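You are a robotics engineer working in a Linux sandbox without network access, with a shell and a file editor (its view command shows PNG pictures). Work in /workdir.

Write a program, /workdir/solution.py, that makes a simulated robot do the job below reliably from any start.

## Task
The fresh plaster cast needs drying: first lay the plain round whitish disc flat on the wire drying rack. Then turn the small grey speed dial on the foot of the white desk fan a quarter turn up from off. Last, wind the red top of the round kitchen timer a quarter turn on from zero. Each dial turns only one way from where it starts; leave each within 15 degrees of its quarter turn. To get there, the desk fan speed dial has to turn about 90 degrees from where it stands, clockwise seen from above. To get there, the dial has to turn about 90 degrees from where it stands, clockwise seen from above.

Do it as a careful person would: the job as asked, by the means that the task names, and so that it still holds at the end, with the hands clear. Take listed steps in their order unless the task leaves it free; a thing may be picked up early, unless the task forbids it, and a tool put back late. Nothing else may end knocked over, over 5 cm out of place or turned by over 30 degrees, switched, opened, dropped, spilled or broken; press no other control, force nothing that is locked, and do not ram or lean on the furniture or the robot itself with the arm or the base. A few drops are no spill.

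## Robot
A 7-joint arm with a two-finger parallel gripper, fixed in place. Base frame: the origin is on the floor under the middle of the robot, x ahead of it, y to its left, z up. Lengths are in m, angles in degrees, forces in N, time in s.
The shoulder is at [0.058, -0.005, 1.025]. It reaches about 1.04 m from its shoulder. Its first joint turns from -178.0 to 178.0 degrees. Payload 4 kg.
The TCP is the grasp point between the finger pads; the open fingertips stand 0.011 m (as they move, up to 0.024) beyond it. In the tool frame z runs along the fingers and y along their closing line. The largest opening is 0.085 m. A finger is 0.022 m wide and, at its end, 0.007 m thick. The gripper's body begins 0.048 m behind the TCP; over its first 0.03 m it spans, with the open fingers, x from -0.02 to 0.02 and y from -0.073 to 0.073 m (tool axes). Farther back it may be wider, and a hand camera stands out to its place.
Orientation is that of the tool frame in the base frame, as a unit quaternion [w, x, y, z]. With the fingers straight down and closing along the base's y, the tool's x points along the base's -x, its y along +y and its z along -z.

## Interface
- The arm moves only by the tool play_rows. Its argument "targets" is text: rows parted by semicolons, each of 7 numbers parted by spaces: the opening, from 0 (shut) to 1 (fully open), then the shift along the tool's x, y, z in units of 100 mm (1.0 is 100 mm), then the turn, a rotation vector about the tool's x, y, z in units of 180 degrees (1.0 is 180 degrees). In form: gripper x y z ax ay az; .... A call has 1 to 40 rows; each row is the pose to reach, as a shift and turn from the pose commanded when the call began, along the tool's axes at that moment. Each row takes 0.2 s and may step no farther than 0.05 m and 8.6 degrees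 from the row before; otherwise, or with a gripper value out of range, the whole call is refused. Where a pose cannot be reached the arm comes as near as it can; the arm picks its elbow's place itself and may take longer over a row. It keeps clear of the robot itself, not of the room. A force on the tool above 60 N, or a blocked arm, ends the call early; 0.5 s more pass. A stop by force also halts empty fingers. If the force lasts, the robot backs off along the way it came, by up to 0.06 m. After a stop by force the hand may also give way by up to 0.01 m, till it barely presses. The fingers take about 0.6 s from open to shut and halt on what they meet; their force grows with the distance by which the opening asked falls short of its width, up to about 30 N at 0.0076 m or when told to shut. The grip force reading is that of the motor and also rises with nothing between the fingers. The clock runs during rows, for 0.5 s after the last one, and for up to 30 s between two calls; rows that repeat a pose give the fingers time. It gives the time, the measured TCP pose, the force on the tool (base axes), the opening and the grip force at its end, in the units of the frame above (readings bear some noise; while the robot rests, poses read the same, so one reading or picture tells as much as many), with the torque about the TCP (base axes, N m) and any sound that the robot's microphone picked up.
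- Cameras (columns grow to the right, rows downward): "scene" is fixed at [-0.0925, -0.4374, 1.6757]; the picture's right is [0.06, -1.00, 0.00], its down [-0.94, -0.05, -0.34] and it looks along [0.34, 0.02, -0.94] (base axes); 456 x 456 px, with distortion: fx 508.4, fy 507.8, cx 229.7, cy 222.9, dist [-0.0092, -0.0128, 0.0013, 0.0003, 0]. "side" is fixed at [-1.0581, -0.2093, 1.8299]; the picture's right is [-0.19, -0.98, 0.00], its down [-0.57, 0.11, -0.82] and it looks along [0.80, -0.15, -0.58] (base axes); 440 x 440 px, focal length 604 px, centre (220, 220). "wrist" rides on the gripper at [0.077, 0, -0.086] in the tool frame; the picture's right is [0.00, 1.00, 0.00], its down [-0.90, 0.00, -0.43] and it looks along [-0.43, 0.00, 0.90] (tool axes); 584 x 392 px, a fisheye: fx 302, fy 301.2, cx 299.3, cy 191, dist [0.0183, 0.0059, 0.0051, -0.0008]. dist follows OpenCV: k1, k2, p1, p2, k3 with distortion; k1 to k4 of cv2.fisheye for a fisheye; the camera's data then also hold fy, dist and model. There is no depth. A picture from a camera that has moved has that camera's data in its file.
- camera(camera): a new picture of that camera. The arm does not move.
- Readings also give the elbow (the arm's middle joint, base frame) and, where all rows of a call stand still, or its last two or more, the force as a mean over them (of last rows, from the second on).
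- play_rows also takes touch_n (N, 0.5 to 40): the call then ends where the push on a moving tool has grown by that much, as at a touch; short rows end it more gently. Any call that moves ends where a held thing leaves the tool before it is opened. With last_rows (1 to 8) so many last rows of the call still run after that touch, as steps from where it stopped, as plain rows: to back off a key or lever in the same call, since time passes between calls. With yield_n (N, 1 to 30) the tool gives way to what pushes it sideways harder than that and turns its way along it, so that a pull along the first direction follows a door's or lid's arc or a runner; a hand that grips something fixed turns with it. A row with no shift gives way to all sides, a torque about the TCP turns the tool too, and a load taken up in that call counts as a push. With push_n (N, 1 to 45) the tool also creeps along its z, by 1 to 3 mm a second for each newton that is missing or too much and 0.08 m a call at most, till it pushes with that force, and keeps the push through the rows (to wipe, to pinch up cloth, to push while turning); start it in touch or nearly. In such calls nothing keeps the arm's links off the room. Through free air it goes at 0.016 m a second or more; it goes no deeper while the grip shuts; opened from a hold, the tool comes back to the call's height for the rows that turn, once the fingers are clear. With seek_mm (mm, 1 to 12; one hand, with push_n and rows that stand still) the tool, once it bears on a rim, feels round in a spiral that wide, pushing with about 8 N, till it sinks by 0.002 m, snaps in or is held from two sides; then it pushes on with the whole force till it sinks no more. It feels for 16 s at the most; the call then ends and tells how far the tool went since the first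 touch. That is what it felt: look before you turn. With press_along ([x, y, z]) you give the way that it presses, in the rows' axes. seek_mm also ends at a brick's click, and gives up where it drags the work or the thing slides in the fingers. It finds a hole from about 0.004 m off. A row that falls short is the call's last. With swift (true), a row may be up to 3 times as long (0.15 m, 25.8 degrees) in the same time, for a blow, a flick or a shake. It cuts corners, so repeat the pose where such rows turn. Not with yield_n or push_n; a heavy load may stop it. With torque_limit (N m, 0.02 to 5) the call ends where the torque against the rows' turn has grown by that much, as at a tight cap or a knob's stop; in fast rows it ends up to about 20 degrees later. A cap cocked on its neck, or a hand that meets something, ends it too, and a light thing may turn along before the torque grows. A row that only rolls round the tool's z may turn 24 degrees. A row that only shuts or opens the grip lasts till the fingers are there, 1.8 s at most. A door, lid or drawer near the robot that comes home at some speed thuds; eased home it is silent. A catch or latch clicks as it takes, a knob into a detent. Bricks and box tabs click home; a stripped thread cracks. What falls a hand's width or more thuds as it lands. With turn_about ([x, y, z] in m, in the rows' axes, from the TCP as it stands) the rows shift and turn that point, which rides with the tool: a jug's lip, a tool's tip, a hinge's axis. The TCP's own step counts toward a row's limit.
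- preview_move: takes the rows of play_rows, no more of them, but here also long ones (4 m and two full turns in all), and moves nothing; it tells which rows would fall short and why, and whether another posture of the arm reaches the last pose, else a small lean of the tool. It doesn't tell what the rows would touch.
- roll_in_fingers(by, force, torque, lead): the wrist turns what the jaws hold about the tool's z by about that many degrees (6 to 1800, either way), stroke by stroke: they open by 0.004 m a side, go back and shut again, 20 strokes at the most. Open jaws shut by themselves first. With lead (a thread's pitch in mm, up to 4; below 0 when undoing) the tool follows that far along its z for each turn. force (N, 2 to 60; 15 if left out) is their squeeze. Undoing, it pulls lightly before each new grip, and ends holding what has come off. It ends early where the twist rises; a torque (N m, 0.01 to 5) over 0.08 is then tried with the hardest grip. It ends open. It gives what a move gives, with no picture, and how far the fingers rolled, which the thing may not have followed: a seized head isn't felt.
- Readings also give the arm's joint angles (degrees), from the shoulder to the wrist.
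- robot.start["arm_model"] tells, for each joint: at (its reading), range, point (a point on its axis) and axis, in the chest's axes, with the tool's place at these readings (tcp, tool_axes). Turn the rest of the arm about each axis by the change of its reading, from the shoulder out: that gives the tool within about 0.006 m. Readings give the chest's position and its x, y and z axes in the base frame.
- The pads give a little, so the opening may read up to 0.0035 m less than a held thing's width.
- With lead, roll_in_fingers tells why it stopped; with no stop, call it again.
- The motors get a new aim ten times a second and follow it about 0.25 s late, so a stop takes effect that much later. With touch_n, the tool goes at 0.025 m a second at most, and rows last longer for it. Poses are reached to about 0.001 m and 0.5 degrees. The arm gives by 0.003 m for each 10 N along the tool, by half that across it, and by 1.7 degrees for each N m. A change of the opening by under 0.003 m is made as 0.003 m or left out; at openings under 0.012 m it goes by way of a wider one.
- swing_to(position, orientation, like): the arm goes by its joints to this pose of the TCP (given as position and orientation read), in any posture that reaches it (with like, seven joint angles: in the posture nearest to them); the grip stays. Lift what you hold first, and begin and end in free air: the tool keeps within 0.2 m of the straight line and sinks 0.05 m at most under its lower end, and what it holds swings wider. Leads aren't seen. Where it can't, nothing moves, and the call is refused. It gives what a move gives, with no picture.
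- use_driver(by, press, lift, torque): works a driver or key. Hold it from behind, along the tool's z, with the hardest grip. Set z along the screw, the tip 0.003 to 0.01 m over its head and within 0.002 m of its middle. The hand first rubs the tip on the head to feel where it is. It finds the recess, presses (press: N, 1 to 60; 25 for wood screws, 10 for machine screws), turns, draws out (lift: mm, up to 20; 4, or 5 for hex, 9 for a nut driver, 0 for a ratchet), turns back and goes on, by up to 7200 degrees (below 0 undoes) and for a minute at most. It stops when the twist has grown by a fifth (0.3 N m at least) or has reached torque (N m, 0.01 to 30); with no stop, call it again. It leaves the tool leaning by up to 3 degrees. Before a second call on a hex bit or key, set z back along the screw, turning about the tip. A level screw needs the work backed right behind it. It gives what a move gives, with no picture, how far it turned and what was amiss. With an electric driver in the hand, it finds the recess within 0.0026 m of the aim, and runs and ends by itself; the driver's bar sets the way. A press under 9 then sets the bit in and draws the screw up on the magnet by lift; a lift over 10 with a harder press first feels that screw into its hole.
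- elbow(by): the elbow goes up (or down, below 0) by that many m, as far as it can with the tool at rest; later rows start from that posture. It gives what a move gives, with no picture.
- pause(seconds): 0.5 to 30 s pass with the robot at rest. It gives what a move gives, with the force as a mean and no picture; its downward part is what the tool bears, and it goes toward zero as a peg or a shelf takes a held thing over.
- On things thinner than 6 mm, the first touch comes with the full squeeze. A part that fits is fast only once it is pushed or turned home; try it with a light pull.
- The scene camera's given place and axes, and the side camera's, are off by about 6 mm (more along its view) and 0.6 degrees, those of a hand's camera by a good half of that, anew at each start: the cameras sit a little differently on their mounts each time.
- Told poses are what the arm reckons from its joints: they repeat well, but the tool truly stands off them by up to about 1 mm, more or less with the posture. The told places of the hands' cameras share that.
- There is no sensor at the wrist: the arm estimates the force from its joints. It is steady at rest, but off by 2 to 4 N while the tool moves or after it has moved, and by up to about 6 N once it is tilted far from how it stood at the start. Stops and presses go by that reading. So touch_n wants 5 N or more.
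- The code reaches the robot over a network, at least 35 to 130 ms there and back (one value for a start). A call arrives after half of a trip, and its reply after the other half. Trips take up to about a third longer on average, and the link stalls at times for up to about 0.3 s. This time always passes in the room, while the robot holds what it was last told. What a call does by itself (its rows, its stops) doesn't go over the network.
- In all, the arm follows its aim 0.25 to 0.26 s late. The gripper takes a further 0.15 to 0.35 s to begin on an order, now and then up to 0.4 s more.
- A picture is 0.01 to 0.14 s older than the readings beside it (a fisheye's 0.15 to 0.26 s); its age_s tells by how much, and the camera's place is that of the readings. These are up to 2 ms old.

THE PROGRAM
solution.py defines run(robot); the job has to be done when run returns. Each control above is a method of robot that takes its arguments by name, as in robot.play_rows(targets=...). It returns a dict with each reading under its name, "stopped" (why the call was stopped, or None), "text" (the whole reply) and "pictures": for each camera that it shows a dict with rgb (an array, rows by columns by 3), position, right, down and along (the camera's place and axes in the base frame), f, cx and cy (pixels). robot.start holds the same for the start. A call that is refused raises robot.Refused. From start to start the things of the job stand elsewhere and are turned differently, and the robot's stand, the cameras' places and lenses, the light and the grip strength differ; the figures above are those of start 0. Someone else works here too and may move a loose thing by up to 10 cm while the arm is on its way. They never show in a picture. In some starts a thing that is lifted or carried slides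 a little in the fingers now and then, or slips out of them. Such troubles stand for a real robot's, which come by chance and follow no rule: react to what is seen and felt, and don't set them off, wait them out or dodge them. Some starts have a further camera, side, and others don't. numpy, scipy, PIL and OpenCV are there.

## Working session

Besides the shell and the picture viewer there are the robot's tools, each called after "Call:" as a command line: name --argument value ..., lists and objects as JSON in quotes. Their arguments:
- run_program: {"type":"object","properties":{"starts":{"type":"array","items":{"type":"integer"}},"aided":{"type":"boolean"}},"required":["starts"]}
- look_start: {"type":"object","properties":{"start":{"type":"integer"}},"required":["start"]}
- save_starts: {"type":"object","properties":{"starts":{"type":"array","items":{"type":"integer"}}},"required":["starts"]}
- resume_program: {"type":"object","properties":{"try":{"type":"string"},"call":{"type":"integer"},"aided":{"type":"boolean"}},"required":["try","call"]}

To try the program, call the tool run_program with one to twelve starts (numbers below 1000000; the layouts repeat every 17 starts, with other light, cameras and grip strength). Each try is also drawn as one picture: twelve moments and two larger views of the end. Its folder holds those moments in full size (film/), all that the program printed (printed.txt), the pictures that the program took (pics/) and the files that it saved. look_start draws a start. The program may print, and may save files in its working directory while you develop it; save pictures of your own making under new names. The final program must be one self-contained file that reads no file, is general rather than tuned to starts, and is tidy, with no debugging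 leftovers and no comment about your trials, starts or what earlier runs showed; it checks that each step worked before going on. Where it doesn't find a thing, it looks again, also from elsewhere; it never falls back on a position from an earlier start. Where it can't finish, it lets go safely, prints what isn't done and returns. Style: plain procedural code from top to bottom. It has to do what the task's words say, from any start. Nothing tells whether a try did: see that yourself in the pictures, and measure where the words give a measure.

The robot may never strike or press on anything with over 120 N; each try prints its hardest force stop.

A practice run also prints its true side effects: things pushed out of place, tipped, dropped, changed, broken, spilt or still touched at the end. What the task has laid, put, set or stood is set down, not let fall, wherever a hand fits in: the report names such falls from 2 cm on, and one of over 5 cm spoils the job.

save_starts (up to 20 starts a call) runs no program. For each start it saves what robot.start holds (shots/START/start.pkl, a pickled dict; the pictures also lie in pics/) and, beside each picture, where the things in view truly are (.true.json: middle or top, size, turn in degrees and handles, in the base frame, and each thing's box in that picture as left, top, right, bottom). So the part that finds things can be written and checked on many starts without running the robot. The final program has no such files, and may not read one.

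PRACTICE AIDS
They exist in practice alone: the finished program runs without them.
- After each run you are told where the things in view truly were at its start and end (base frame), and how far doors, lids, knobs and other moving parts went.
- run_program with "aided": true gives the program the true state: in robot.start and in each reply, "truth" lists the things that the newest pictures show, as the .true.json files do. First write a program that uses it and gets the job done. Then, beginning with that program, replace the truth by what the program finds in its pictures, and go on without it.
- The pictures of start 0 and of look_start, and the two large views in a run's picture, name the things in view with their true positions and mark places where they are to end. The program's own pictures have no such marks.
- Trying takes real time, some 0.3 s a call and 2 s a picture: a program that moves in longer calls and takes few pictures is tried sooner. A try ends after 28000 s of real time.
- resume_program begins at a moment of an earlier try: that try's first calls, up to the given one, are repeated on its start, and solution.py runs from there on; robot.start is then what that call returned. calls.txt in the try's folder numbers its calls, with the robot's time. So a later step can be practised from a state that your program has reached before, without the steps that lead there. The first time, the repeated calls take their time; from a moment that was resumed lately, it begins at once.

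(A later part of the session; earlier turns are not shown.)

View /workdir/view/a.png

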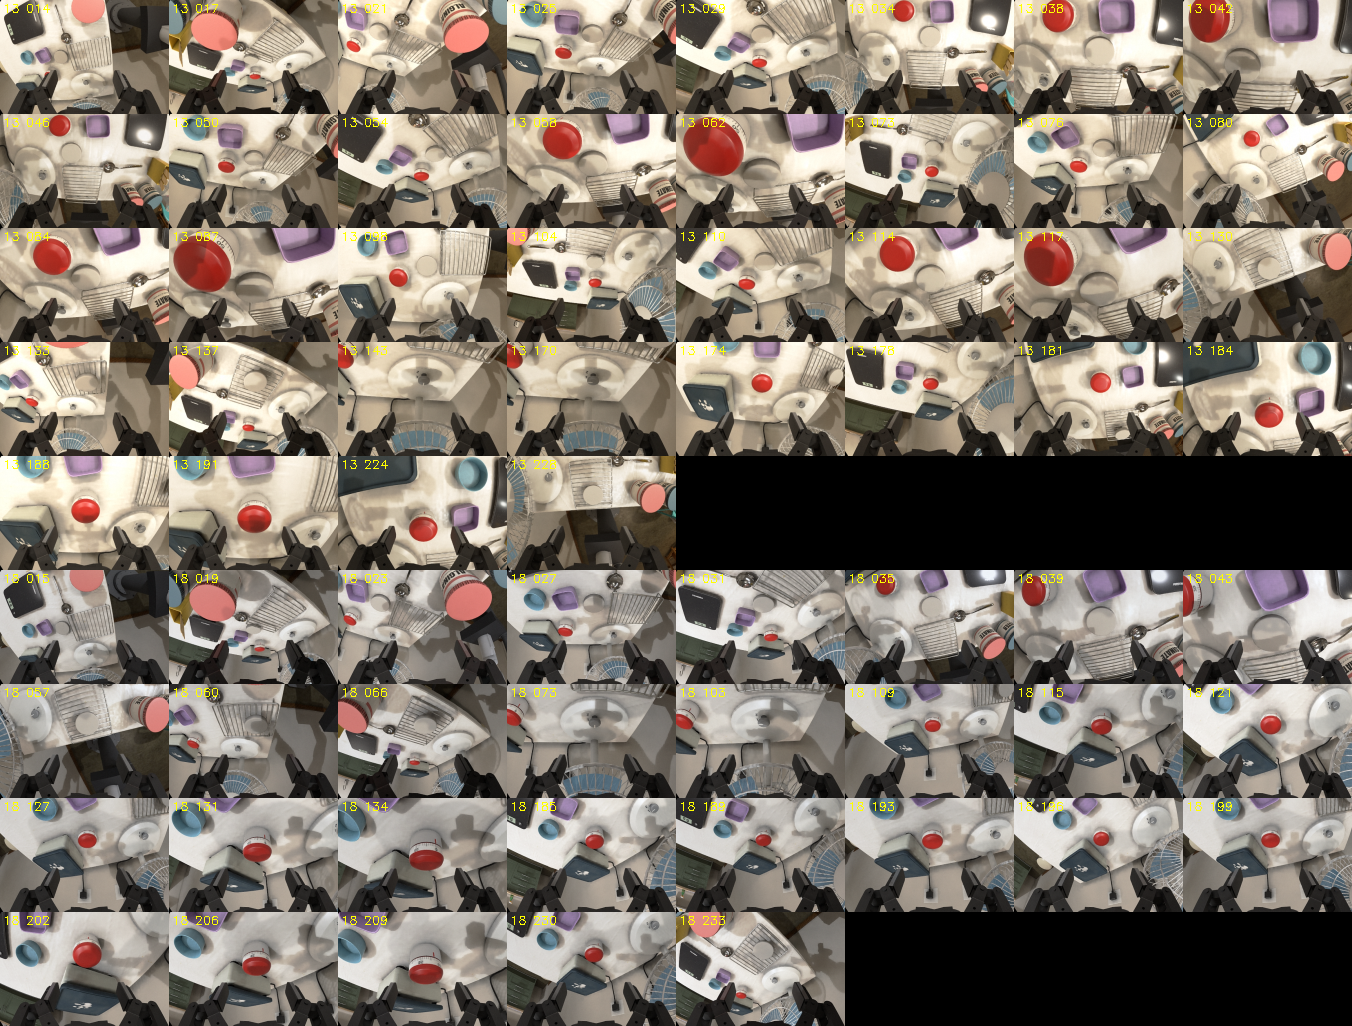

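Call:
run_program --starts '[2037,2038,2039,2040,2041,2042,2043,2044,2045,2046,2047,2048]'

```text
start 2037: the program ran to its end; ended at 264 s after 152 calls; force stops 0; side effects: none; picture: runs/034_start2037/film.png
truly, at the start (base frame, m): fresh round cast middle [0.573, -0.099, 0.748], turned 45.0 degrees; drying rack top [0.481, 0.007, 0.771], turned 45.0 degrees; desk fan speed dial middle [0.621, 0.076, 0.781], turned to 0.0 degrees (shut 0.0, open 120.0); dial middle [0.732, -0.36, 0.788], turned to 0.0 degrees (shut 0.0, open 355.0); mixing stick middle [0.355, -0.293, 0.811], turned 45.0 degrees; mixing stick middle [0.338, -0.277, 0.811], turned 45.0 degrees; mixing stick middle [0.322, -0.261, 0.811], turned 45.0 degrees; alginate jar lid middle [0.322, -0.11, 0.842], turned 45.0 degrees; stick pot middle [0.329, -0.286, 0.782], turned 45.0 degrees; kitchen scale middle [0.523, -0.354, 0.749], turned 45.0 degrees; powder spoon middle [0.431, -0.17, 0.749], turned 49.0 degrees; plaster jar lid middle [0.24, -0.191, 0.842], turned 45.0 degrees; square mould middle [0.612, -0.18, 0.755], turned 53.0 degrees; alginate jar middle [0.322, -0.11, 0.792], turned 45.0 degrees; kitchen scale tare button middle [0.623, -0.376, 0.759], slid to -0.0 (shut 0.0, open 0.002); round mould middle [0.682, -0.265, 0.755], turned 45.0 degrees
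truly, at the end (base frame, m): fresh round cast middle [0.46, 0.029, 0.779], turned 45.0 degrees; drying rack top [0.481, 0.007, 0.771], turned 45.0 degrees; desk fan speed dial middle [0.621, 0.076, 0.781], turned to 91.1 degrees (shut 0.0, open 120.0); dial middle [0.734, -0.359, 0.788], turned to 90.9 degrees (shut 0.0, open 355.0); alginate jar lid middle [0.322, -0.11, 0.842], turned 45.0 degrees; drying rack middle [0.48, 0.007, 0.756], turned 45.0 degrees; desk fan vanes middle [0.632, 0.087, 1.006], turned to 23107.1 degrees (shut 0.0, open 360.0); alginate jar middle [0.322, -0.11, 0.792], turned 45.0 degrees; powder spoon middle [0.431, -0.17, 0.749], turned 49.0 degrees; plaster jar lid middle [0.24, -0.191, 0.842], turned 45.0 degrees; desk fan head middle [0.682, 0.137, 1.006], turned to 0.2 degrees (shut 0.0, open 25.0); plaster jar middle [0.24, -0.191, 0.792], turned 45.0 degrees; mixing stick middle [0.322, -0.261, 0.811], turned 45.0 degrees; mixing stick middle [0.338, -0.277, 0.811], turned 45.0 degrees; mixing stick middle [0.355, -0.293, 0.811], turned 45.0 degrees; desk fan middle [0.665, 0.12, 0.876], turned 45.0 degrees
truly, parts that move: desk fan speed dial turns from 0 (shut) to 120 (open) degrees: 0 at the start, 0 to 91.1 on the way, 91.1 at the end; dial turns from 0 (shut) to 355 (open) degrees: 0 at the start, 0 to 92.1 on the way, 90.9 at the end; kitchen scale tare button slides from 0 (shut) to 2 (open) mm: -0 at the start, -0 to -0 on the way, -0 at the end; desk fan vanes turns from 0 (shut) to 360 (open) degrees: -0 at the start, -0 to 23107.1 on the way, 23107.1 at the end; desk fan head turns from 0 (shut) to 25 (open) degrees: 0 at the start, 0 to 0.2 on the way, 0.2 at the end; vibrator plate slides from 0 (shut) to 3 (open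) mm: -0 at the start, -0 to -0 on the way, -0 at the end; vibrator switch turns from -12 (shut) to 12 (open) degrees: -12 at the start, -12 to -12 on the way, -12 at the end; vibrator speed dial turns from -80 (shut) to 80 (open) degrees: -80 at the start, -80 to -80 on the way, -80 at the end

start 2038: the program ran to its end; ended at 241 s after 141 calls; force stops 0; side effects: none; picture: runs/034_start2038/film.png
truly, at the start (base frame, m): fresh round cast middle [0.576, -0.433, 0.748], turned -141.0 degrees; drying rack top [0.375, -0.311, 0.771], turned 45.0 degrees; desk fan speed dial middle [0.515, -0.242, 0.781], turned to 0.0 degrees (shut 0.0, open 120.0); dial middle [0.436, -0.526, 0.788], turned to 0.0 degrees (shut 0.0, open 355.0); alginate jar lid middle [0.216, -0.428, 0.842], turned 45.0 degrees; plaster jar lid middle [0.134, -0.509, 0.842], turned 45.0 degrees; alginate jar middle [0.216, -0.428, 0.792], turned 45.0 degrees; mixing stick middle [0.216, -0.579, 0.811], turned 45.0 degrees; plaster jar middle [0.134, -0.509, 0.792], turned 45.0 degrees; mixing stick middle [0.232, -0.595, 0.811], turned 45.0 degrees; mixing stick middle [0.249, -0.611, 0.811], turned 45.0 degrees; water jug middle [0.053, -0.626, 0.812], turned -115.0 degrees; stick pot middle [0.223, -0.605, 0.782], turned 45.0 degrees; powder spoon middle [0.325, -0.488, 0.749], turned 49.0 degrees; drying rack middle [0.374, -0.311, 0.756], turned 45.0 degrees; desk fan vanes middle [0.526, -0.231, 1.006], turned to -0.0 degrees (shut 0.0, open 360.0)
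truly, at the end (base frame, m): fresh round cast middle [0.356, -0.289, 0.779], turned -141.0 degrees; drying rack top [0.375, -0.311, 0.771], turned 45.0 degrees; desk fan speed dial middle [0.515, -0.242, 0.781], turned to 90.0 degrees (shut 0.0, open 120.0); dial middle [0.437, -0.527, 0.788], turned to 90.5 degrees (shut 0.0, open 355.0); desk fan vanes middle [0.525, -0.231, 1.006], turned to 23561.8 degrees (shut 0.0, open 360.0); drying rack middle [0.374, -0.311, 0.756], turned 45.0 degrees; alginate jar lid middle [0.216, -0.428, 0.842], turned 45.0 degrees; desk fan head middle [0.576, -0.181, 1.006], turned to 0.2 degrees (shut 0.0, open 25.0); alginate jar middle [0.216, -0.428, 0.792], turned 45.0 degrees; powder spoon middle [0.325, -0.488, 0.749], turned 49.0 degrees; desk fan middle [0.559, -0.198, 0.876], turned 45.0 degrees; kitchen timer middle [0.437, -0.527, 0.757], turned 44.0 degrees; plaster jar lid middle [0.134, -0.509, 0.842], turned 45.0 degrees; square mould middle [0.506, -0.499, 0.755], turned 53.0 degrees; mixing stick middle [0.216, -0.579, 0.811], turned 45.0 degrees; mixing stick middle [0.232, -0.595, 0.811], turned 45.0 degrees
truly, parts that move: desk fan speed dial turns from 0 (shut) to 120 (open) degrees: 0 at the start, 0 to 90 on the way, 90 at the end; dial turns from 0 (shut) to 355 (open) degrees: 0 at the start, 0 to 92.1 on the way, 90.5 at the end; desk fan vanes turns from 0 (shut) to 360 (open) degrees: -0 at the start, -0 to 23561.8 on the way, 23561.8 at the end; desk fan head turns from 0 (shut) to 25 (open) degrees: 0 at the start, 0 to 0.2 on the way, 0.2 at the end; vibrator plate slides from 0 (shut) to 3 (open) mm: -0 at the start, -0 to -0 on the way, -0 at the end; kitchen scale tare button slides from 0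 (shut) to 2 (open) mm: -0 at the start, -0 to -0 on the way, -0 at the end

start 2039: the program ran to its end; ended at 223 s after 131 calls; force stops 0; side effects: none; picture: runs/034_start2039/film.png
truly, at the start (base frame, m): fresh round cast middle [0.085, -0.575, 0.748], turned 0.0 degrees; drying rack top [0.095, -0.435, 0.771], turned 0.0 degrees; desk fan speed dial middle [0.243, -0.485, 0.781], turned to 0.0 degrees (shut 0.0, open 120.0); dial middle [0.15, -0.664, 0.788], turned to 0.0 degrees (shut 0.0, open 355.0); desk fan head middle [0.33, -0.485, 1.006], turned to 0.0 degrees (shut 0.0, open 25.0); desk fan vanes middle [0.258, -0.485, 1.006], turned to -0.0 degrees (shut 0.0, open 360.0); desk fan middle [0.305, -0.485, 0.876], turned 0.0 degrees; desk fan plug middle [0.476, -0.6, 0.9], turned -90.0 degrees; drying rack middle [0.095, -0.434, 0.756], turned 0.0 degrees; desk fan cord middle [0.448, -0.572, 0.777]
truly, at the end (base frame, m): fresh round cast middle [0.096, -0.406, 0.779], turned 60.0 degrees; drying rack top [0.095, -0.435, 0.771], turned 0.0 degrees; desk fan speed dial middle [0.243, -0.485, 0.781], turned to 89.9 degrees (shut 0.0, open 120.0); dial middle [0.15, -0.666, 0.788], turned to 90.7 degrees (shut 0.0, open 355.0); desk fan vanes middle [0.258, -0.485, 1.006], turned to 22753.0 degrees (shut 0.0, open 360.0); drying rack middle [0.095, -0.434, 0.756], turned 0.0 degrees; alginate jar lid middle [-0.1, -0.405, 0.842], turned 0.0 degrees; desk fan head middle [0.33, -0.485, 1.006], turned to 0.2 degrees (shut 0.0, open 25.0); alginate jar middle [-0.1, -0.405, 0.792], turned 0.0 degrees; powder spoon middle [-0.065, -0.525, 0.749], turned 4.0 degrees; desk fan middle [0.305, -0.485, 0.876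], turned 0.0 degrees; plaster jar lid middle [-0.215, -0.405, 0.842], turned 0.0 degrees; square mould middle [0.055, -0.66, 0.755], turned 8.0 degrees; kitchen timer middle [0.15, -0.666, 0.757], turned -16.0 degrees; mixing stick middle [-0.206, -0.512, 0.811], turned 0.0 degrees; mixing stick middle [-0.206, -0.535, 0.811], turned 0.0 degrees
truly, parts that move: desk fan speed dial turns from 0 (shut) to 120 (open) degrees: 0 at the start, 0 to 89.9 on the way, 89.9 at the end; dial turns from 0 (shut) to 355 (open) degrees: 0 at the start, 0 to 92.1 on the way, 90.7 at the end; desk fan head turns from 0 (shut) to 25 (open) degrees: 0 at the start, 0 to 0.2 on the way, 0.2 at the end; desk fan vanes turns from 0 (shut) to 360 (open) degrees: -0 at the start, -0 to 22753 on the way, 22753 at the end; vibrator plate slides from 0 (shut) to 3 (open) mm: -0 at the start, -0 to -0 on the way, -0 at the end; kitchen scale tare button slides from 0 (shut) to 2 (open) mm: -0 at the start, -0 to -0 on the way, -0 at the end

start 2040: the program ran to its end; ended at 237 s after 133 calls; force stops 0; side effects: none; picture: runs/034_start2040/film.png
truly, at the start (base frame, m): fresh round cast middle [0.185, -0.663, 0.748], turned -173.0 degrees; drying rack top [0.095, -0.435, 0.771], turned 0.0 degrees; desk fan speed dial middle [0.243, -0.485, 0.781], turned to 0.0 degrees (shut 0.0, open 120.0); dial middle [-0.014, -0.63, 0.788], turned to 0.0 degrees (shut 0.0, open 355.0); desk fan vanes middle [0.258, -0.485, 1.006], turned to -0.0 degrees (shut 0.0, open 360.0); desk fan head middle [0.33, -0.485, 1.006], turned to 0.0 degrees (shut 0.0, open 25.0); desk fan middle [0.305, -0.485, 0.876], turned 0.0 degrees; drying rack middle [0.095,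 -0.434, 0.756], turned 0.0 degrees; desk fan plug middle [0.476, -0.6, 0.9], turned -90.0 degrees; alginate jar lid middle [-0.1, -0.405, 0.842], turned 0.0 degrees
truly, at the end (base frame, m): fresh round cast middle [0.093, -0.406, 0.779], turned -171.0 degrees; drying rack top [0.095, -0.435, 0.771], turned 0.0 degrees; desk fan speed dial middle [0.243, -0.485, 0.781], turned to 90.0 degrees (shut 0.0, open 120.0); dial middle [-0.013, -0.633, 0.788], turned to 93.0 degrees (shut 0.0, open 355.0); desk fan vanes middle [0.258, -0.485, 1.006], turned to 22095.1 degrees (shut 0.0, open 360.0); drying rack middle [0.095, -0.434, 0.756], turned 0.0 degrees; alginate jar lid middle [-0.1, -0.405, 0.842], turned 0.0 degrees; desk fan head middle [0.33, -0.485, 1.006], turned to 0.2 degrees (shut 0.0, open 25.0); alginate jar middle [-0.1, -0.405, 0.792], turned 0.0 degrees; powder spoon middle [-0.065, -0.525, 0.749], turned 4.0 degrees; desk fan middle [0.305, -0.485, 0.876], turned 0.0 degrees; kitchen timer middle [-0.013, -0.633, 0.757], turned 1.0 degrees; plaster jar lid middle [-0.215, -0.405, 0.842], turned 0.0 degrees; square mould middle [0.055, -0.66, 0.755], turned 8.0 degrees; mixing stick middle [-0.206, -0.512, 0.811], turned 0.0 degrees; plaster jar middle [-0.215, -0.405, 0.792], turned 0.0 degrees
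truly, parts that move: desk fan speed dial turns from 0 (shut) to 120 (open) degrees: 0 at the start, 0 to 90 on the way, 90 at the end; dial turns from 0 (shut) to 355 (open) degrees: 0 at the start, 0 to 94.7 on the way, 93 at the end; desk fan vanes turns from 0 (shut) to 360 (open) degrees: -0 at the start, -0 to 22095.1 on the way, 22095.1 at the end; desk fan head turns from 0 (shut) to 25 (open) degrees: 0 at the start, 0 to 0.2 on the way, 0.2 at the end; vibrator plate slides from 0 (shut) to 3 (open) mm: -0 at the start, -0 to -0 on the way, -0 at the end; kitchen scale tare button slides from 0 (shut) to 2 (open) mm: -0 at the start, -0 to -0 on the way, -0 at the end

start 2041: the program ran to its end; ended at 209 s after 124 calls; force stops 0; side effects: none; picture: runs/034_start2041/film.png
truly, at the start (base frame, m): fresh round cast middle [0.631, -0.398, 0.748], turned 4.0 degrees; drying rack top [0.375, -0.311, 0.771], turned 45.0 degrees; desk fan speed dial middle [0.515, -0.242, 0.781], turned to 0.0 degrees (shut 0.0, open 120.0); dial middle [0.436, -0.526, 0.788], turned to 0.0 degrees (shut 0.0, open 355.0); desk fan vanes middle [0.525, -0.231, 1.006], turned to -0.0 degrees (shut 0.0, open 360.0); desk fan head middle [0.576, -0.181, 1.006], turned to 0.0 degrees (shut 0.0, open 25.0); drying rack middle [0.374, -0.311, 0.756], turned 45.0 degrees; desk fan middle [0.559, -0.198, 0.876], turned 45.0 degrees; alginate jar lid middle [0.216, -0.428, 0.842], turned 45.0 degrees; powder spoon middle [0.325, -0.488, 0.749], turned 49.0 degrees; square mould middle [0.505, -0.499, 0.755], turned 53.0 degrees; kitchen timer middle [0.436, -0.526, 0.757], turned 45.0 degrees; desk fan plug middle [0.761, -0.158, 0.9], turned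 -45.0 degrees; alginate jar middle [0.216, -0.428, 0.792], turned 45.0 degrees; desk fan cord middle [0.721, -0.158, 0.777]; plaster jar lid middle [0.134, -0.509, 0.842], turned 45.0 degrees
truly, at the end (base frame, m): fresh round cast middle [0.352, -0.29, 0.779], turned 64.0 degrees; drying rack top [0.375, -0.311, 0.771], turned 45.0 degrees; desk fan speed dial middle [0.515, -0.242, 0.781], turned to 89.8 degrees (shut 0.0, open 120.0); dial middle [0.437, -0.526, 0.788], turned to 92.7 degrees (shut 0.0, open 355.0); desk fan vanes middle [0.525, -0.231, 1.006], turned to 20832.6 degrees (shut 0.0, open 360.0); drying rack middle [0.374, -0.311, 0.756], turned 45.0 degrees; alginate jar lid middle [0.216, -0.428, 0.842], turned 45.0 degrees; desk fan head middle [0.576, -0.181, 1.006], turned to 0.2 degrees (shut 0.0, open 25.0); alginate jar middle [0.216, -0.428, 0.792], turned 45.0 degrees; powder spoon middle [0.325, -0.488, 0.749], turned 49.0 degrees; desk fan middle [0.559, -0.198, 0.876], turned 45.0 degrees; kitchen timer middle [0.437, -0.526, 0.757], turned 44.0 degrees; plaster jar lid middle [0.134, -0.509, 0.842], turned 45.0 degrees; square mould middle [0.505, -0.499, 0.755], turned 53.0 degrees; mixing stick middle [0.216, -0.579, 0.811], turned 45.0 degrees; plaster jar middle [0.134, -0.509, 0.792], turned 45.0 degrees
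truly, parts that move: desk fan speed dial turns from 0 (shut) to 120 (open) degrees: 0 at the start, 0 to 90.2 on the way, 89.8 at the end; dial turns from 0 (shut) to 355 (open) degrees: 0 at the start, 0 to 94.1 on the way, 92.7 at the end; desk fan vanes turns from 0 (shut) to 360 (open) degrees: -0 at the start, -0 to 20832.6 on the way, 20832.6 at the end; desk fan head turns from 0 (shut) to 25 (open) degrees: 0 at the start, 0 to 0.2 on the way, 0.2 at the end; vibrator plate slides from 0 (shut) to 3 (open) mm: -0 at the start, -0 to -0 on the way, -0 at the end; kitchen scale tare button slides from 0 (shut) to 2 (open) mm: -0 at the start, -0 to -0 on the way, -0 at the end; vibrator speed dial turns from -80 (shut) to 80 (open) degrees: -80 at the start, -80 to -80 on the way, -80 at the end

start 2042: the program ran to its end; ended at 223 s after 132 calls; force stops 0; side effects: none; picture: runs/034_start2042/film.png
truly, at the start (base frame, m): fresh round cast middle [0.175, -0.697, 0.748], turned 82.0 degrees; drying rack top [0.095, -0.485, 0.771], turned 0.0 degrees; desk fan speed dial middle [0.243, -0.535, 0.781], turned to 0.0 degrees (shut 0.0, open 120.0); dial middle [-0.014, -0.68, 0.788], turned to 0.0 degrees (shut 0.0, open 355.0); desk fan vanes middle [0.258, -0.535, 1.006], turned to -0.0 degrees (shut 0.0, open 360.0); alginate jar lid middle [-0.1, -0.455, 0.842], turned 0.0 degrees; desk fan head middle [0.33, -0.535, 1.006], turned to 0.0 degrees (shut 0.0, open 25.0); drying rack middle [0.095, -0.484, 0.756], turned 0.0 degrees; alginate jar middle [-0.1, -0.455, 0.792], turned 0.0 degrees; plaster jar lid middle [-0.215, -0.455, 0.842], turned 0.0 degrees; powder spoon middle [-0.065, -0.575, 0.749], turned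 4.0 degrees; plaster jar middle [-0.215, -0.455, 0.792], turned 0.0 degrees; mixing stick middle [-0.206, -0.562, 0.811], turned 0.0 degrees; mixing stick middle [-0.206, -0.585, 0.811], turned 0.0 degrees
truly, at the end (base frame, m): fresh round cast middle [0.093, -0.456, 0.779], turned 82.0 degrees; drying rack top [0.095, -0.485, 0.771], turned 0.0 degrees; desk fan speed dial middle [0.243, -0.535, 0.781], turned to 89.2 degrees (shut 0.0, open 120.0); dial middle [-0.014, -0.681, 0.788], turned to 92.9 degrees (shut 0.0, open 355.0); desk fan vanes middle [0.258, -0.535, 1.006], turned to 21843.5 degrees (shut 0.0, open 360.0); drying rack middle [0.095, -0.484, 0.756], turned 0.0 degrees; alginate jar lid middle [-0.1, -0.455, 0.842], turned 0.0 degrees; desk fan head middle [0.33, -0.535, 1.006], turned to 0.2 degrees (shut 0.0, open 25.0); alginate jar middle [-0.1, -0.455, 0.792], turned 0.0 degrees; powder spoon middle [-0.065, -0.575, 0.749], turned 4.0 degrees; desk fan middle [0.305, -0.535, 0.876], turned 0.0 degrees; kitchen timer middle [-0.014, -0.681, 0.757], turned 0.0 degrees; plaster jar lid middle [-0.215, -0.455, 0.842], turned 0.0 degrees; square mould middle [0.055, -0.71, 0.755], turned 8.0 degrees; mixing stick middle [-0.206, -0.562, 0.811], turned 0.0 degrees; mixing stick middle [-0.206, -0.585, 0.811], turned 0.0 degrees
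truly, parts that move: desk fan speed dial turns from 0 (shut) to 120 (open) degrees: 0 at the start, 0 to 89.2 on the way, 89.2 at the end; dial turns from 0 (shut) to 355 (open) degrees: 0 at the start, 0 to 94.3 on the way, 92.9 at the end; desk fan vanes turns from 0 (shut) to 360 (open) degrees: -0 at the start, -0 to 21843.5 on the way, 21843.5 at the end; desk fan head turns from 0 (shut) to 25 (open) degrees: 0 at the start, 0 to 0.2 on the way, 0.2 at the end; kitchen scale tare button slides from 0 (shut) to 2 (open) mm: -0 at the start, -0 to -0 on the way, -0 at the end; vibrator plate slides from 0 (shut) to 3 (open) mm: -0 at the start, -0 to -0 on the way, -0 at the end

start 2043: the program ran to its end; ended at 235 s after 137 calls; force stops 0; side effects: none; picture: runs/034_start2043/film.png
truly, at the start (base frame, m): fresh round cast middle [0.65, -0.412, 0.748], turned -28.0 degrees; drying rack top [0.41, -0.347, 0.771], turned 45.0 degrees; desk fan speed dial middle [0.55, -0.277, 0.781], turned to 0.0 degrees (shut 0.0, open 120.0); dial middle [0.471, -0.561, 0.788], turned to 0.0 degrees (shut 0.0, open 355.0); desk fan head middle [0.611, -0.216, 1.006], turned to 0.0 degrees (shut 0.0, open 25.0); desk fan vanes middle [0.561, -0.267, 1.006], turned to -0.0 degrees (shut 0.0, open 360.0); desk fan middle [0.594, -0.233, 0.876], turned 45.0 degrees; desk fan plug middle [0.796, -0.194, 0.9], turned -45.0 degrees; desk fan cord middle [0.757, -0.194, 0.777]; drying rack middle [0.41, -0.346, 0.756], turned 45.0 degrees
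truly, at the end (base frame, m): fresh round cast middle [0.388, -0.327, 0.779], turned -43.0 degrees; drying rack top [0.41, -0.347, 0.771], turned 45.0 degrees; desk fan speed dial middle [0.55, -0.277, 0.781], turned to 89.7 degrees (shut 0.0, open 120.0); dial middle [0.472, -0.563, 0.788], turned to 91.7 degrees (shut 0.0, open 355.0); desk fan vanes middle [0.561, -0.267, 1.006], turned to 21135.6 degrees (shut 0.0, open 360.0); drying rack middle [0.41, -0.346, 0.756], turned 45.0 degrees; alginate jar lid middle [0.251, -0.463, 0.842], turned 45.0 degrees; desk fan head middle [0.611, -0.216, 1.006], turned to 0.2 degrees (shut 0.0, open 25.0); alginate jar middle [0.251, -0.463, 0.792], turned 45.0 degrees; powder spoon middle [0.361, -0.523, 0.749], turned 49.0 degrees; desk fan middle [0.594, -0.233, 0.876], turned 45.0 degrees; kitchen timer middle [0.472, -0.563, 0.757], turned 44.0 degrees; plaster jar lid middle [0.17, -0.545, 0.842], turned 45.0 degrees; square mould middle [0.541, -0.534, 0.755], turned 53.0 degrees; mixing stick middle [0.251, -0.614, 0.811], turned 45.0 degrees; plaster jar middle [0.17, -0.545, 0.792], turned 45.0 degrees
truly, parts that move: desk fan speed dial turns from 0 (shut) to 120 (open) degrees: 0 at the start, 0 to 89.7 on the way, 89.7 at the end; dial turns from 0 (shut) to 355 (open) degrees: 0 at the start, 0 to 93.6 on the way, 91.7 at the end; desk fan head turns from 0 (shut) to 25 (open) degrees: 0 at the start, 0 to 0.2 on the way, 0.2 at the end; desk fan vanes turns from 0 (shut) to 360 (open) degrees: -0 at the start, -0 to 21135.6 on the way, 21135.6 at the end; vibrator plate slides from 0 (shut) to 3 (open) mm: -0 at the start, -0 to -0 on the way, -0 at the end; kitchen scale tare button slides from 0 (shut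) to 2 (open) mm: -0 at the start, -0 to -0 on the way, -0 at the end

start 2044: the program ran to its end; ended at 233 s after 148 calls; force stops 0; side effects: none; picture: runs/034_start2044/film.png
truly, at the start (base frame, m): fresh round cast middle [0.19, -0.733, 0.748], turned 63.0 degrees; drying rack top [0.095, -0.485, 0.771], turned 0.0 degrees; desk fan speed dial middle [0.243, -0.535, 0.781], turned to 0.0 degrees (shut 0.0, open 120.0); dial middle [-0.014, -0.68, 0.788], turned to 0.0 degrees (shut 0.0, open 355.0); desk fan head middle [0.33, -0.535, 1.006], turned to 0.0 degrees (shut 0.0, open 25.0); desk fan vanes middle [0.258, -0.535, 1.006], turned to -0.0 degrees (shut 0.0, open 360.0)
truly, at the end (base frame, m): fresh round cast middle [0.092, -0.454, 0.779], turned 80.0 degrees; drying rack top [0.095, -0.485, 0.771], turned 0.0 degrees; desk fan speed dial middle [0.243, -0.535, 0.781], turned to 90.1 degrees (shut 0.0, open 120.0); dial middle [-0.014, -0.679, 0.788], turned to 90.7 degrees (shut 0.0, open 355.0); desk fan vanes middle [0.258, -0.535, 1.006], turned to 20982.6 degrees (shut 0.0, open 360.0); drying rack middle [0.095, -0.484, 0.756], turned 0.0 degrees; alginate jar lid middle [-0.1, -0.455, 0.842], turned 0.0 degrees; desk fan head middle [0.33, -0.535, 1.006], turned to 0.2 degrees (shut 0.0, open 25.0); alginate jar middle [-0.1, -0.455, 0.792], turned 0.0 degrees; powder spoon middle [-0.065, -0.575, 0.749], turned 4.0 degrees; desk fan middle [0.305, -0.535, 0.876], turned 0.0 degrees; kitchen timer middle [-0.014, -0.679, 0.757], turned -1.0 degrees; plaster jar lid middle [-0.215, -0.455, 0.842], turned 0.0 degrees; square mould middle [0.055, -0.71, 0.755], turned 8.0 degrees; mixing stick middle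 [-0.206, -0.562, 0.811], turned 0.0 degrees; plaster jar middle [-0.215, -0.455, 0.792], turned 0.0 degrees
truly, parts that move: desk fan speed dial turns from 0 (shut) to 120 (open) degrees: 0 at the start, 0 to 90.1 on the way, 90.1 at the end; dial turns from 0 (shut) to 355 (open) degrees: 0 at the start, 0 to 92.9 on the way, 90.7 at the end; desk fan head turns from 0 (shut) to 25 (open) degrees: 0 at the start, 0 to 0.2 on the way, 0.2 at the end; desk fan vanes turns from 0 (shut) to 360 (open) degrees: -0 at the start, -0 to 20982.6 on the way, 20982.6 at the end; kitchen scale tare button slides from 0 (shut) to 2 (open) mm: -0 at the start, -0 to -0 on the way, -0 at the end; vibrator plate slides from 0 (shut) to 3 (open) mm: -0 at the start, -0 to -0 on the way, -0 at the end; vibrator switch turns from -12 (shut) to 12 (open) degrees: -12 at the start, -12 to -12 on the way, -12 at the end; vibrator speed dial turns from -80 (shut) to 80 (open) degrees: -80 at the start, -80 to -80 on the way, -80 at the end

start 2045: the program ran to its end; ended at 243 s after 143 calls; force stops 0; side effects: none; picture: runs/034_start2045/film.png
truly, at the start (base frame, m): fresh round cast middle [0.19, -0.694, 0.748], turned 117.0 degrees; drying rack top [0.095, -0.435, 0.771], turned 0.0 degrees; desk fan speed dial middle [0.243, -0.485, 0.781], turned to 0.0 degrees (shut 0.0, open 120.0); dial middle [-0.014, -0.63, 0.788], turned to 0.0 degrees (shut 0.0, open 355.0); desk fan vanes middle [0.258, -0.485, 1.006], turned to -0.0 degrees (shut 0.0, open 360.0); desk fan head middle [0.33, -0.485, 1.006], turned to 0.0 degrees (shut 0.0, open 25.0); alginate jar lid middle [-0.1, -0.405, 0.842], turned 0.0 degrees; drying rack middle [0.095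, -0.434, 0.756], turned 0.0 degrees; alginate jar middle [-0.1, -0.405, 0.792], turned 0.0 degrees; plaster jar lid middle [-0.215, -0.405, 0.842], turned 0.0 degrees; powder spoon middle [-0.065, -0.525, 0.749], turned 4.0 degrees; desk fan middle [0.305, -0.485, 0.876], turned 0.0 degrees
truly, at the end (base frame, m): fresh round cast middle [0.094, -0.405, 0.779], turned 133.0 degrees; drying rack top [0.095, -0.435, 0.771], turned 0.0 degrees; desk fan speed dial middle [0.243, -0.485, 0.781], turned to 91.5 degrees (shut 0.0, open 120.0); dial middle [-0.013, -0.633, 0.788], turned to 93.8 degrees (shut 0.0, open 355.0); desk fan vanes middle [0.258, -0.485, 1.006], turned to 21387.1 degrees (shut 0.0, open 360.0); drying rack middle [0.095, -0.434, 0.756], turned 0.0 degrees; alginate jar lid middle [-0.1, -0.405, 0.842], turned 0.0 degrees; desk fan head middle [0.33, -0.485, 1.006], turned to 0.2 degrees (shut 0.0, open 25.0); alginate jar middle [-0.1, -0.405, 0.792], turned 0.0 degrees; powder spoon middle [-0.065, -0.525, 0.749], turned 4.0 degrees; desk fan middle [0.305, -0.485, 0.876], turned 0.0 degrees; kitchen timer middle [-0.013, -0.633, 0.757], turned 1.0 degrees; plaster jar lid middle [-0.215, -0.405, 0.842], turned 0.0 degrees; square mould middle [0.055, -0.66, 0.755], turned 8.0 degrees; mixing stick middle [-0.206, -0.512, 0.811], turned 0.0 degrees; mixing stick middle [-0.206, -0.535, 0.811], turned 0.0 degrees
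truly, parts that move: desk fan speed dial turns from 0 (shut) to 120 (open) degrees: 0 at the start, 0 to 91.6 on the way, 91.5 at the end; dial turns from 0 (shut) to 355 (open) degrees: 0 at the start, 0 to 95.5 on the way, 93.8 at the end; desk fan vanes turns from 0 (shut) to 360 (open) degrees: -0 at the start, -0 to 21387.1 on the way, 21387.1 at the end; desk fan head turns from 0 (shut) to 25 (open) degrees: 0 at the start, 0 to 0.2 on the way, 0.2 at the end; vibrator plate slides from 0 (shut) to 3 (open) mm: -0 at the start, -0 to -0 on the way, -0 at the end; kitchen scale tare button slides from 0 (shut) to 2 (open) mm: -0 at the start, -0 to -0 on the way, -0 at the end

start 2046: the program ran to its end; ended at 215 s after 122 calls; force stops 0; side effects: none; picture: runs/034_start2046/film.png
truly, at the start (base frame, m): fresh round cast middle [0.68, -0.374, 0.748], turned -87.0 degrees; drying rack top [0.375, -0.311, 0.771], turned 45.0 degrees; desk fan speed dial middle [0.515, -0.242, 0.781], turned to 0.0 degrees (shut 0.0, open 120.0); dial middle [0.436, -0.526, 0.788], turned to 0.0 degrees (shut 0.0, open 355.0); desk fan head middle [0.576, -0.181, 1.006], turned to 0.0 degrees (shut 0.0, open 25.0); desk fan vanes middle [0.526, -0.231, 1.006], turned to -0.0 degrees (shut 0.0, open 360.0); desk fan middle [0.559, -0.198, 0.876], turned 45.0 degrees; drying rack middle [0.374, -0.311, 0.756], turned 45.0 degrees; desk fan cord middle [0.721, -0.158, 0.777]
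truly, at the end (base frame, m): fresh round cast middle [0.352, -0.291, 0.779], turned -13.0 degrees; drying rack top [0.375, -0.311, 0.771], turned 45.0 degrees; desk fan speed dial middle [0.514, -0.242, 0.781], turned to 89.8 degrees (shut 0.0, open 120.0); dial middle [0.437, -0.527, 0.788], turned to 90.6 degrees (shut 0.0, open 355.0); desk fan vanes middle [0.525, -0.231, 1.006], turned to 21690.8 degrees (shut 0.0, open 360.0); drying rack middle [0.374, -0.311, 0.756], turned 45.0 degrees; alginate jar lid middle [0.216, -0.428, 0.842], turned 45.0 degrees; desk fan head middle [0.576, -0.181, 1.006], turned to 0.2 degrees (shut 0.0, open 25.0); alginate jar middle [0.216, -0.428, 0.792], turned 45.0 degrees; powder spoon middle [0.325, -0.488, 0.749], turned 49.0 degrees; desk fan middle [0.558, -0.198, 0.876], turned 45.0 degrees; kitchen timer middle [0.437, -0.527, 0.757], turned 43.0 degrees; plaster jar lid middle [0.134, -0.509, 0.842], turned 45.0 degrees; square mould middle [0.506, -0.499, 0.755], turned 53.0 degrees; mixing stick middle [0.216, -0.579, 0.811], turned 45.0 degrees; plaster jar middle [0.134, -0.509, 0.792], turned 45.0 degrees
truly, parts that move: desk fan speed dial turns from 0 (shut) to 120 (open) degrees: 0 at the start, 0 to 89.8 on the way, 89.8 at the end; dial turns from 0 (shut) to 355 (open) degrees: 0 at the start, 0 to 92.2 on the way, 90.6 at the end; desk fan head turns from 0 (shut) to 25 (open) degrees: 0 at the start, 0 to 0.2 on the way, 0.2 at the end; desk fan vanes turns from 0 (shut) to 360 (open) degrees: -0 at the start, -0 to 21690.8 on the way, 21690.8 at the end; vibrator plate slides from 0 (shut) to 3 (open) mm: -0 at the start, -0 to -0 on the way, -0 at the end; kitchen scale tare button slides from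 0 (shut) to 2 (open) mm: -0 at the start, -0 to -0 on the way, -0 at the end

start 2047: the program ran to its end; ended at 212 s after 134 calls; force stops 0; side effects: none; picture: runs/034_start2047/film.png
truly, at the start (base frame, m): fresh round cast middle [0.085, -0.575, 0.748], turned 0.0 degrees; drying rack top [0.095, -0.435, 0.771], turned 0.0 degrees; desk fan speed dial middle [0.243, -0.485, 0.781], turned to 0.0 degrees (shut 0.0, open 120.0); dial middle [0.163, -0.658, 0.788], turned to 0.0 degrees (shut 0.0, open 355.0); alginate jar lid middle [-0.1, -0.405, 0.842], turned 0.0 degrees; plaster jar lid middle [-0.215, -0.405, 0.842], turned 0.0 degrees; alginate jar middle [-0.1, -0.405, 0.792], turned 0.0 degrees; mixing stick middle [-0.206, -0.512, 0.811], turned 0.0 degrees; plaster jar middle [-0.215, -0.405, 0.792], turned 0.0 degrees; desk fan vanes middle [0.258, -0.485, 1.006], turned to -0.0 degrees (shut 0.0, open 360.0); mixing stick middle [-0.206, -0.535, 0.811], turned 0.0 degrees; mixing stick middle [-0.206, -0.558, 0.811], turned 0.0 degrees; drying rack middle [0.095, -0.434, 0.756], turned 0.0 degrees; powder spoon middle [-0.065, -0.525, 0.749], turned 4.0 degrees; stick pot middle [-0.22, -0.535, 0.782], turned 0.0 degrees; water jug middle [-0.355, -0.43, 0.812], turned -160.0 degrees
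truly, at the end (base frame, m): fresh round cast middle [0.093, -0.405, 0.779], turned 0.0 degrees; drying rack top [0.095, -0.435, 0.771], turned 0.0 degrees; desk fan speed dial middle [0.243, -0.485, 0.781], turned to 90.5 degrees (shut 0.0, open 120.0); dial middle [0.164, -0.658, 0.788], turned to 88.9 degrees (shut 0.0, open 355.0); desk fan vanes middle [0.258, -0.485, 1.006], turned to 22602.5 degrees (shut 0.0, open 360.0); drying rack middle [0.095, -0.434, 0.756], turned 0.0 degrees; alginate jar lid middle [-0.1, -0.405, 0.842], turned 0.0 degrees; desk fan head middle [0.33, -0.485, 1.006], turned to 0.2 degrees (shut 0.0, open 25.0); alginate jar middle [-0.1, -0.405, 0.792], turned 0.0 degrees; powder spoon middle [-0.065, -0.525, 0.749], turned 4.0 degrees; desk fan middle [0.305, -0.485, 0.876], turned 0.0 degrees; plaster jar lid middle [-0.215, -0.405, 0.842], turned 0.0 degrees; kitchen timer middle [0.164, -0.658, 0.757], turned -11.0 degrees; square mould middle [0.055, -0.66, 0.755], turned 8.0 degrees; mixing stick middle [-0.206, -0.512, 0.811], turned 0.0 degrees; plaster jar middle [-0.215, -0.405, 0.792], turned 0.0 degrees
truly, parts that move: desk fan speed dial turns from 0 (shut) to 120 (open) degrees: 0 at the start, 0 to 90.5 on the way, 90.5 at the end; dial turns from 0 (shut) to 355 (open) degrees: 0 at the start, 0 to 91.4 on the way, 88.9 at the end; desk fan vanes turns from 0 (shut) to 360 (open) degrees: -0 at the start, -0 to 22602.5 on the way, 22602.5 at the end; desk fan head turns from 0 (shut) to 25 (open) degrees: 0 at the start, 0 to 0.2 on the way, 0.2 at the end; kitchen scale tare button slides from 0 (shut) to 2 (open) mm: -0 at the start, -0 to -0 on the way, -0 at the end; vibrator plate slides from 0 (shut) to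 3 (open) mm: -0 at the start, -0 to -0 on the way, -0 at the end

start 2048: the program ran to its end; ended at 242 s after 149 calls; force stops 0; side effects: none; picture: runs/034_start2048/film.png
truly, at the start (base frame, m): fresh round cast middle [0.186, -0.677, 0.748], turned -128.0 degrees; drying rack top [0.095, -0.435, 0.771], turned 0.0 degrees; desk fan speed dial middle [0.243, -0.485, 0.781], turned to 0.0 degrees (shut 0.0, open 120.0); dial middle [-0.014, -0.63, 0.788], turned to 0.0 degrees (shut 0.0, open 355.0); alginate jar lid middle [-0.1, -0.405, 0.842], turned 0.0 degrees; desk fan vanes middle [0.258, -0.485, 1.006], turned to -0.0 degrees (shut 0.0, open 360.0); alginate jar middle [-0.1, -0.405, 0.792], turned 0.0 degrees; plaster jar lid middle [-0.215, -0.405, 0.842], turned 0.0 degrees; desk fan head middle [0.33, -0.485, 1.006], turned to 0.0 degrees (shut 0.0, open 25.0); drying rack middle [0.095, -0.434, 0.756], turned 0.0 degrees; powder spoon middle [-0.065, -0.525, 0.749], turned 4.0 degrees; mixing stick middle [-0.206, -0.512, 0.811], turned 0.0 degrees; plaster jar middle [-0.215, -0.405, 0.792], turned 0.0 degrees; mixing stick middle [-0.206, -0.535, 0.811], turned 0.0 degrees; mixing stick middle [-0.206, -0.558, 0.811], turned 0.0 degrees; kitchen timer middle [-0.014, -0.63, 0.757], turned 0.0 degrees
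truly, at the end (base frame, m): fresh round cast middle [0.095, -0.405, 0.779], turned -83.0 degrees; drying rack top [0.095, -0.435, 0.771], turned 0.0 degrees; desk fan speed dial middle [0.243, -0.485, 0.781], turned to 90.1 degrees (shut 0.0, open 120.0); dial middle [-0.014, -0.629, 0.788], turned to 92.0 degrees (shut 0.0, open 355.0); alginate jar lid middle [-0.1, -0.405, 0.842], turned 0.0 degrees; drying rack middle [0.095, -0.434, 0.756], turned 0.0 degrees; desk fan vanes middle [0.258, -0.485, 1.006], turned to 21186.6 degrees (shut 0.0, open 360.0); alginate jar middle [-0.1, -0.405, 0.792], turned 0.0 degrees; powder spoon middle [-0.065, -0.525, 0.749], turned 4.0 degrees; plaster jar lid middle [-0.215, -0.405, 0.842], turned 0.0 degrees; desk fan head middle [0.33, -0.485, 1.006], turned to 0.2 degrees (shut 0.0, open 25.0); mixing stick middle [-0.206, -0.512, 0.811], turned 0.0 degrees; plaster jar middle [-0.215, -0.405, 0.792], turned 0.0 degrees; kitchen timer middle [-0.014, -0.629, 0.757], turned -1.0 degrees; mixing stick middle [-0.206, -0.535, 0.811], turned 0.0 degrees; mixing stick middle [-0.206, -0.558, 0.811], turned 0.0 degrees
truly, parts that move: desk fan speed dial turns from 0 (shut) to 120 (open) degrees: 0 at the start, 0 to 90.1 on the way, 90.1 at the end; dial turns from 0 (shut) to 355 (open) degrees: 0 at the start, 0 to 92.6 on the way, 92 at the end; desk fan vanes turns from 0 (shut) to 360 (open) degrees: -0 at the start, -0 to 21186.6 on the way, 21186.6 at the end; desk fan head turns from 0 (shut) to 25 (open) degrees: 0 at the start, 0 to 0.2 on the way, 0.2 at the end; kitchen scale tare button slides from 0 (shut) to 2 (open) mm: -0 at the start, -0 to -0 on the way, -0 at the end; vibrator plate slides from 0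 (shut) to 3 (open) mm: -0 at the start, -0 to -0 on the way, -0 at the end
```

```bash
cd /workdir && cmp solution.py solution_clean_v4.py && echo same && md5sum solution.py && wc -l solution.py && python3 -c "import ast,sys; ast.parse(open('solution.py').read()); print('parses')" && grep -nE "truth|open\(|pickle|imread|imwrite|np\.load|np\.save|start [0-9]|trial" solution.py; grep -n "^import\|^from" solution.py
```

```text
same
caf1e9c54d7c66f1f2530c57470b73bc  solution.py
1202 solution.py
parses
939:def slides_into_open(job):
964:    for slide in slides_into_open(job)[:6]:
7:import cv2
8:import numpy as np
9:from scipy import ndimage
10:from scipy.optimize import least_squares
11:from scipy.spatial.transform import Rotation
```

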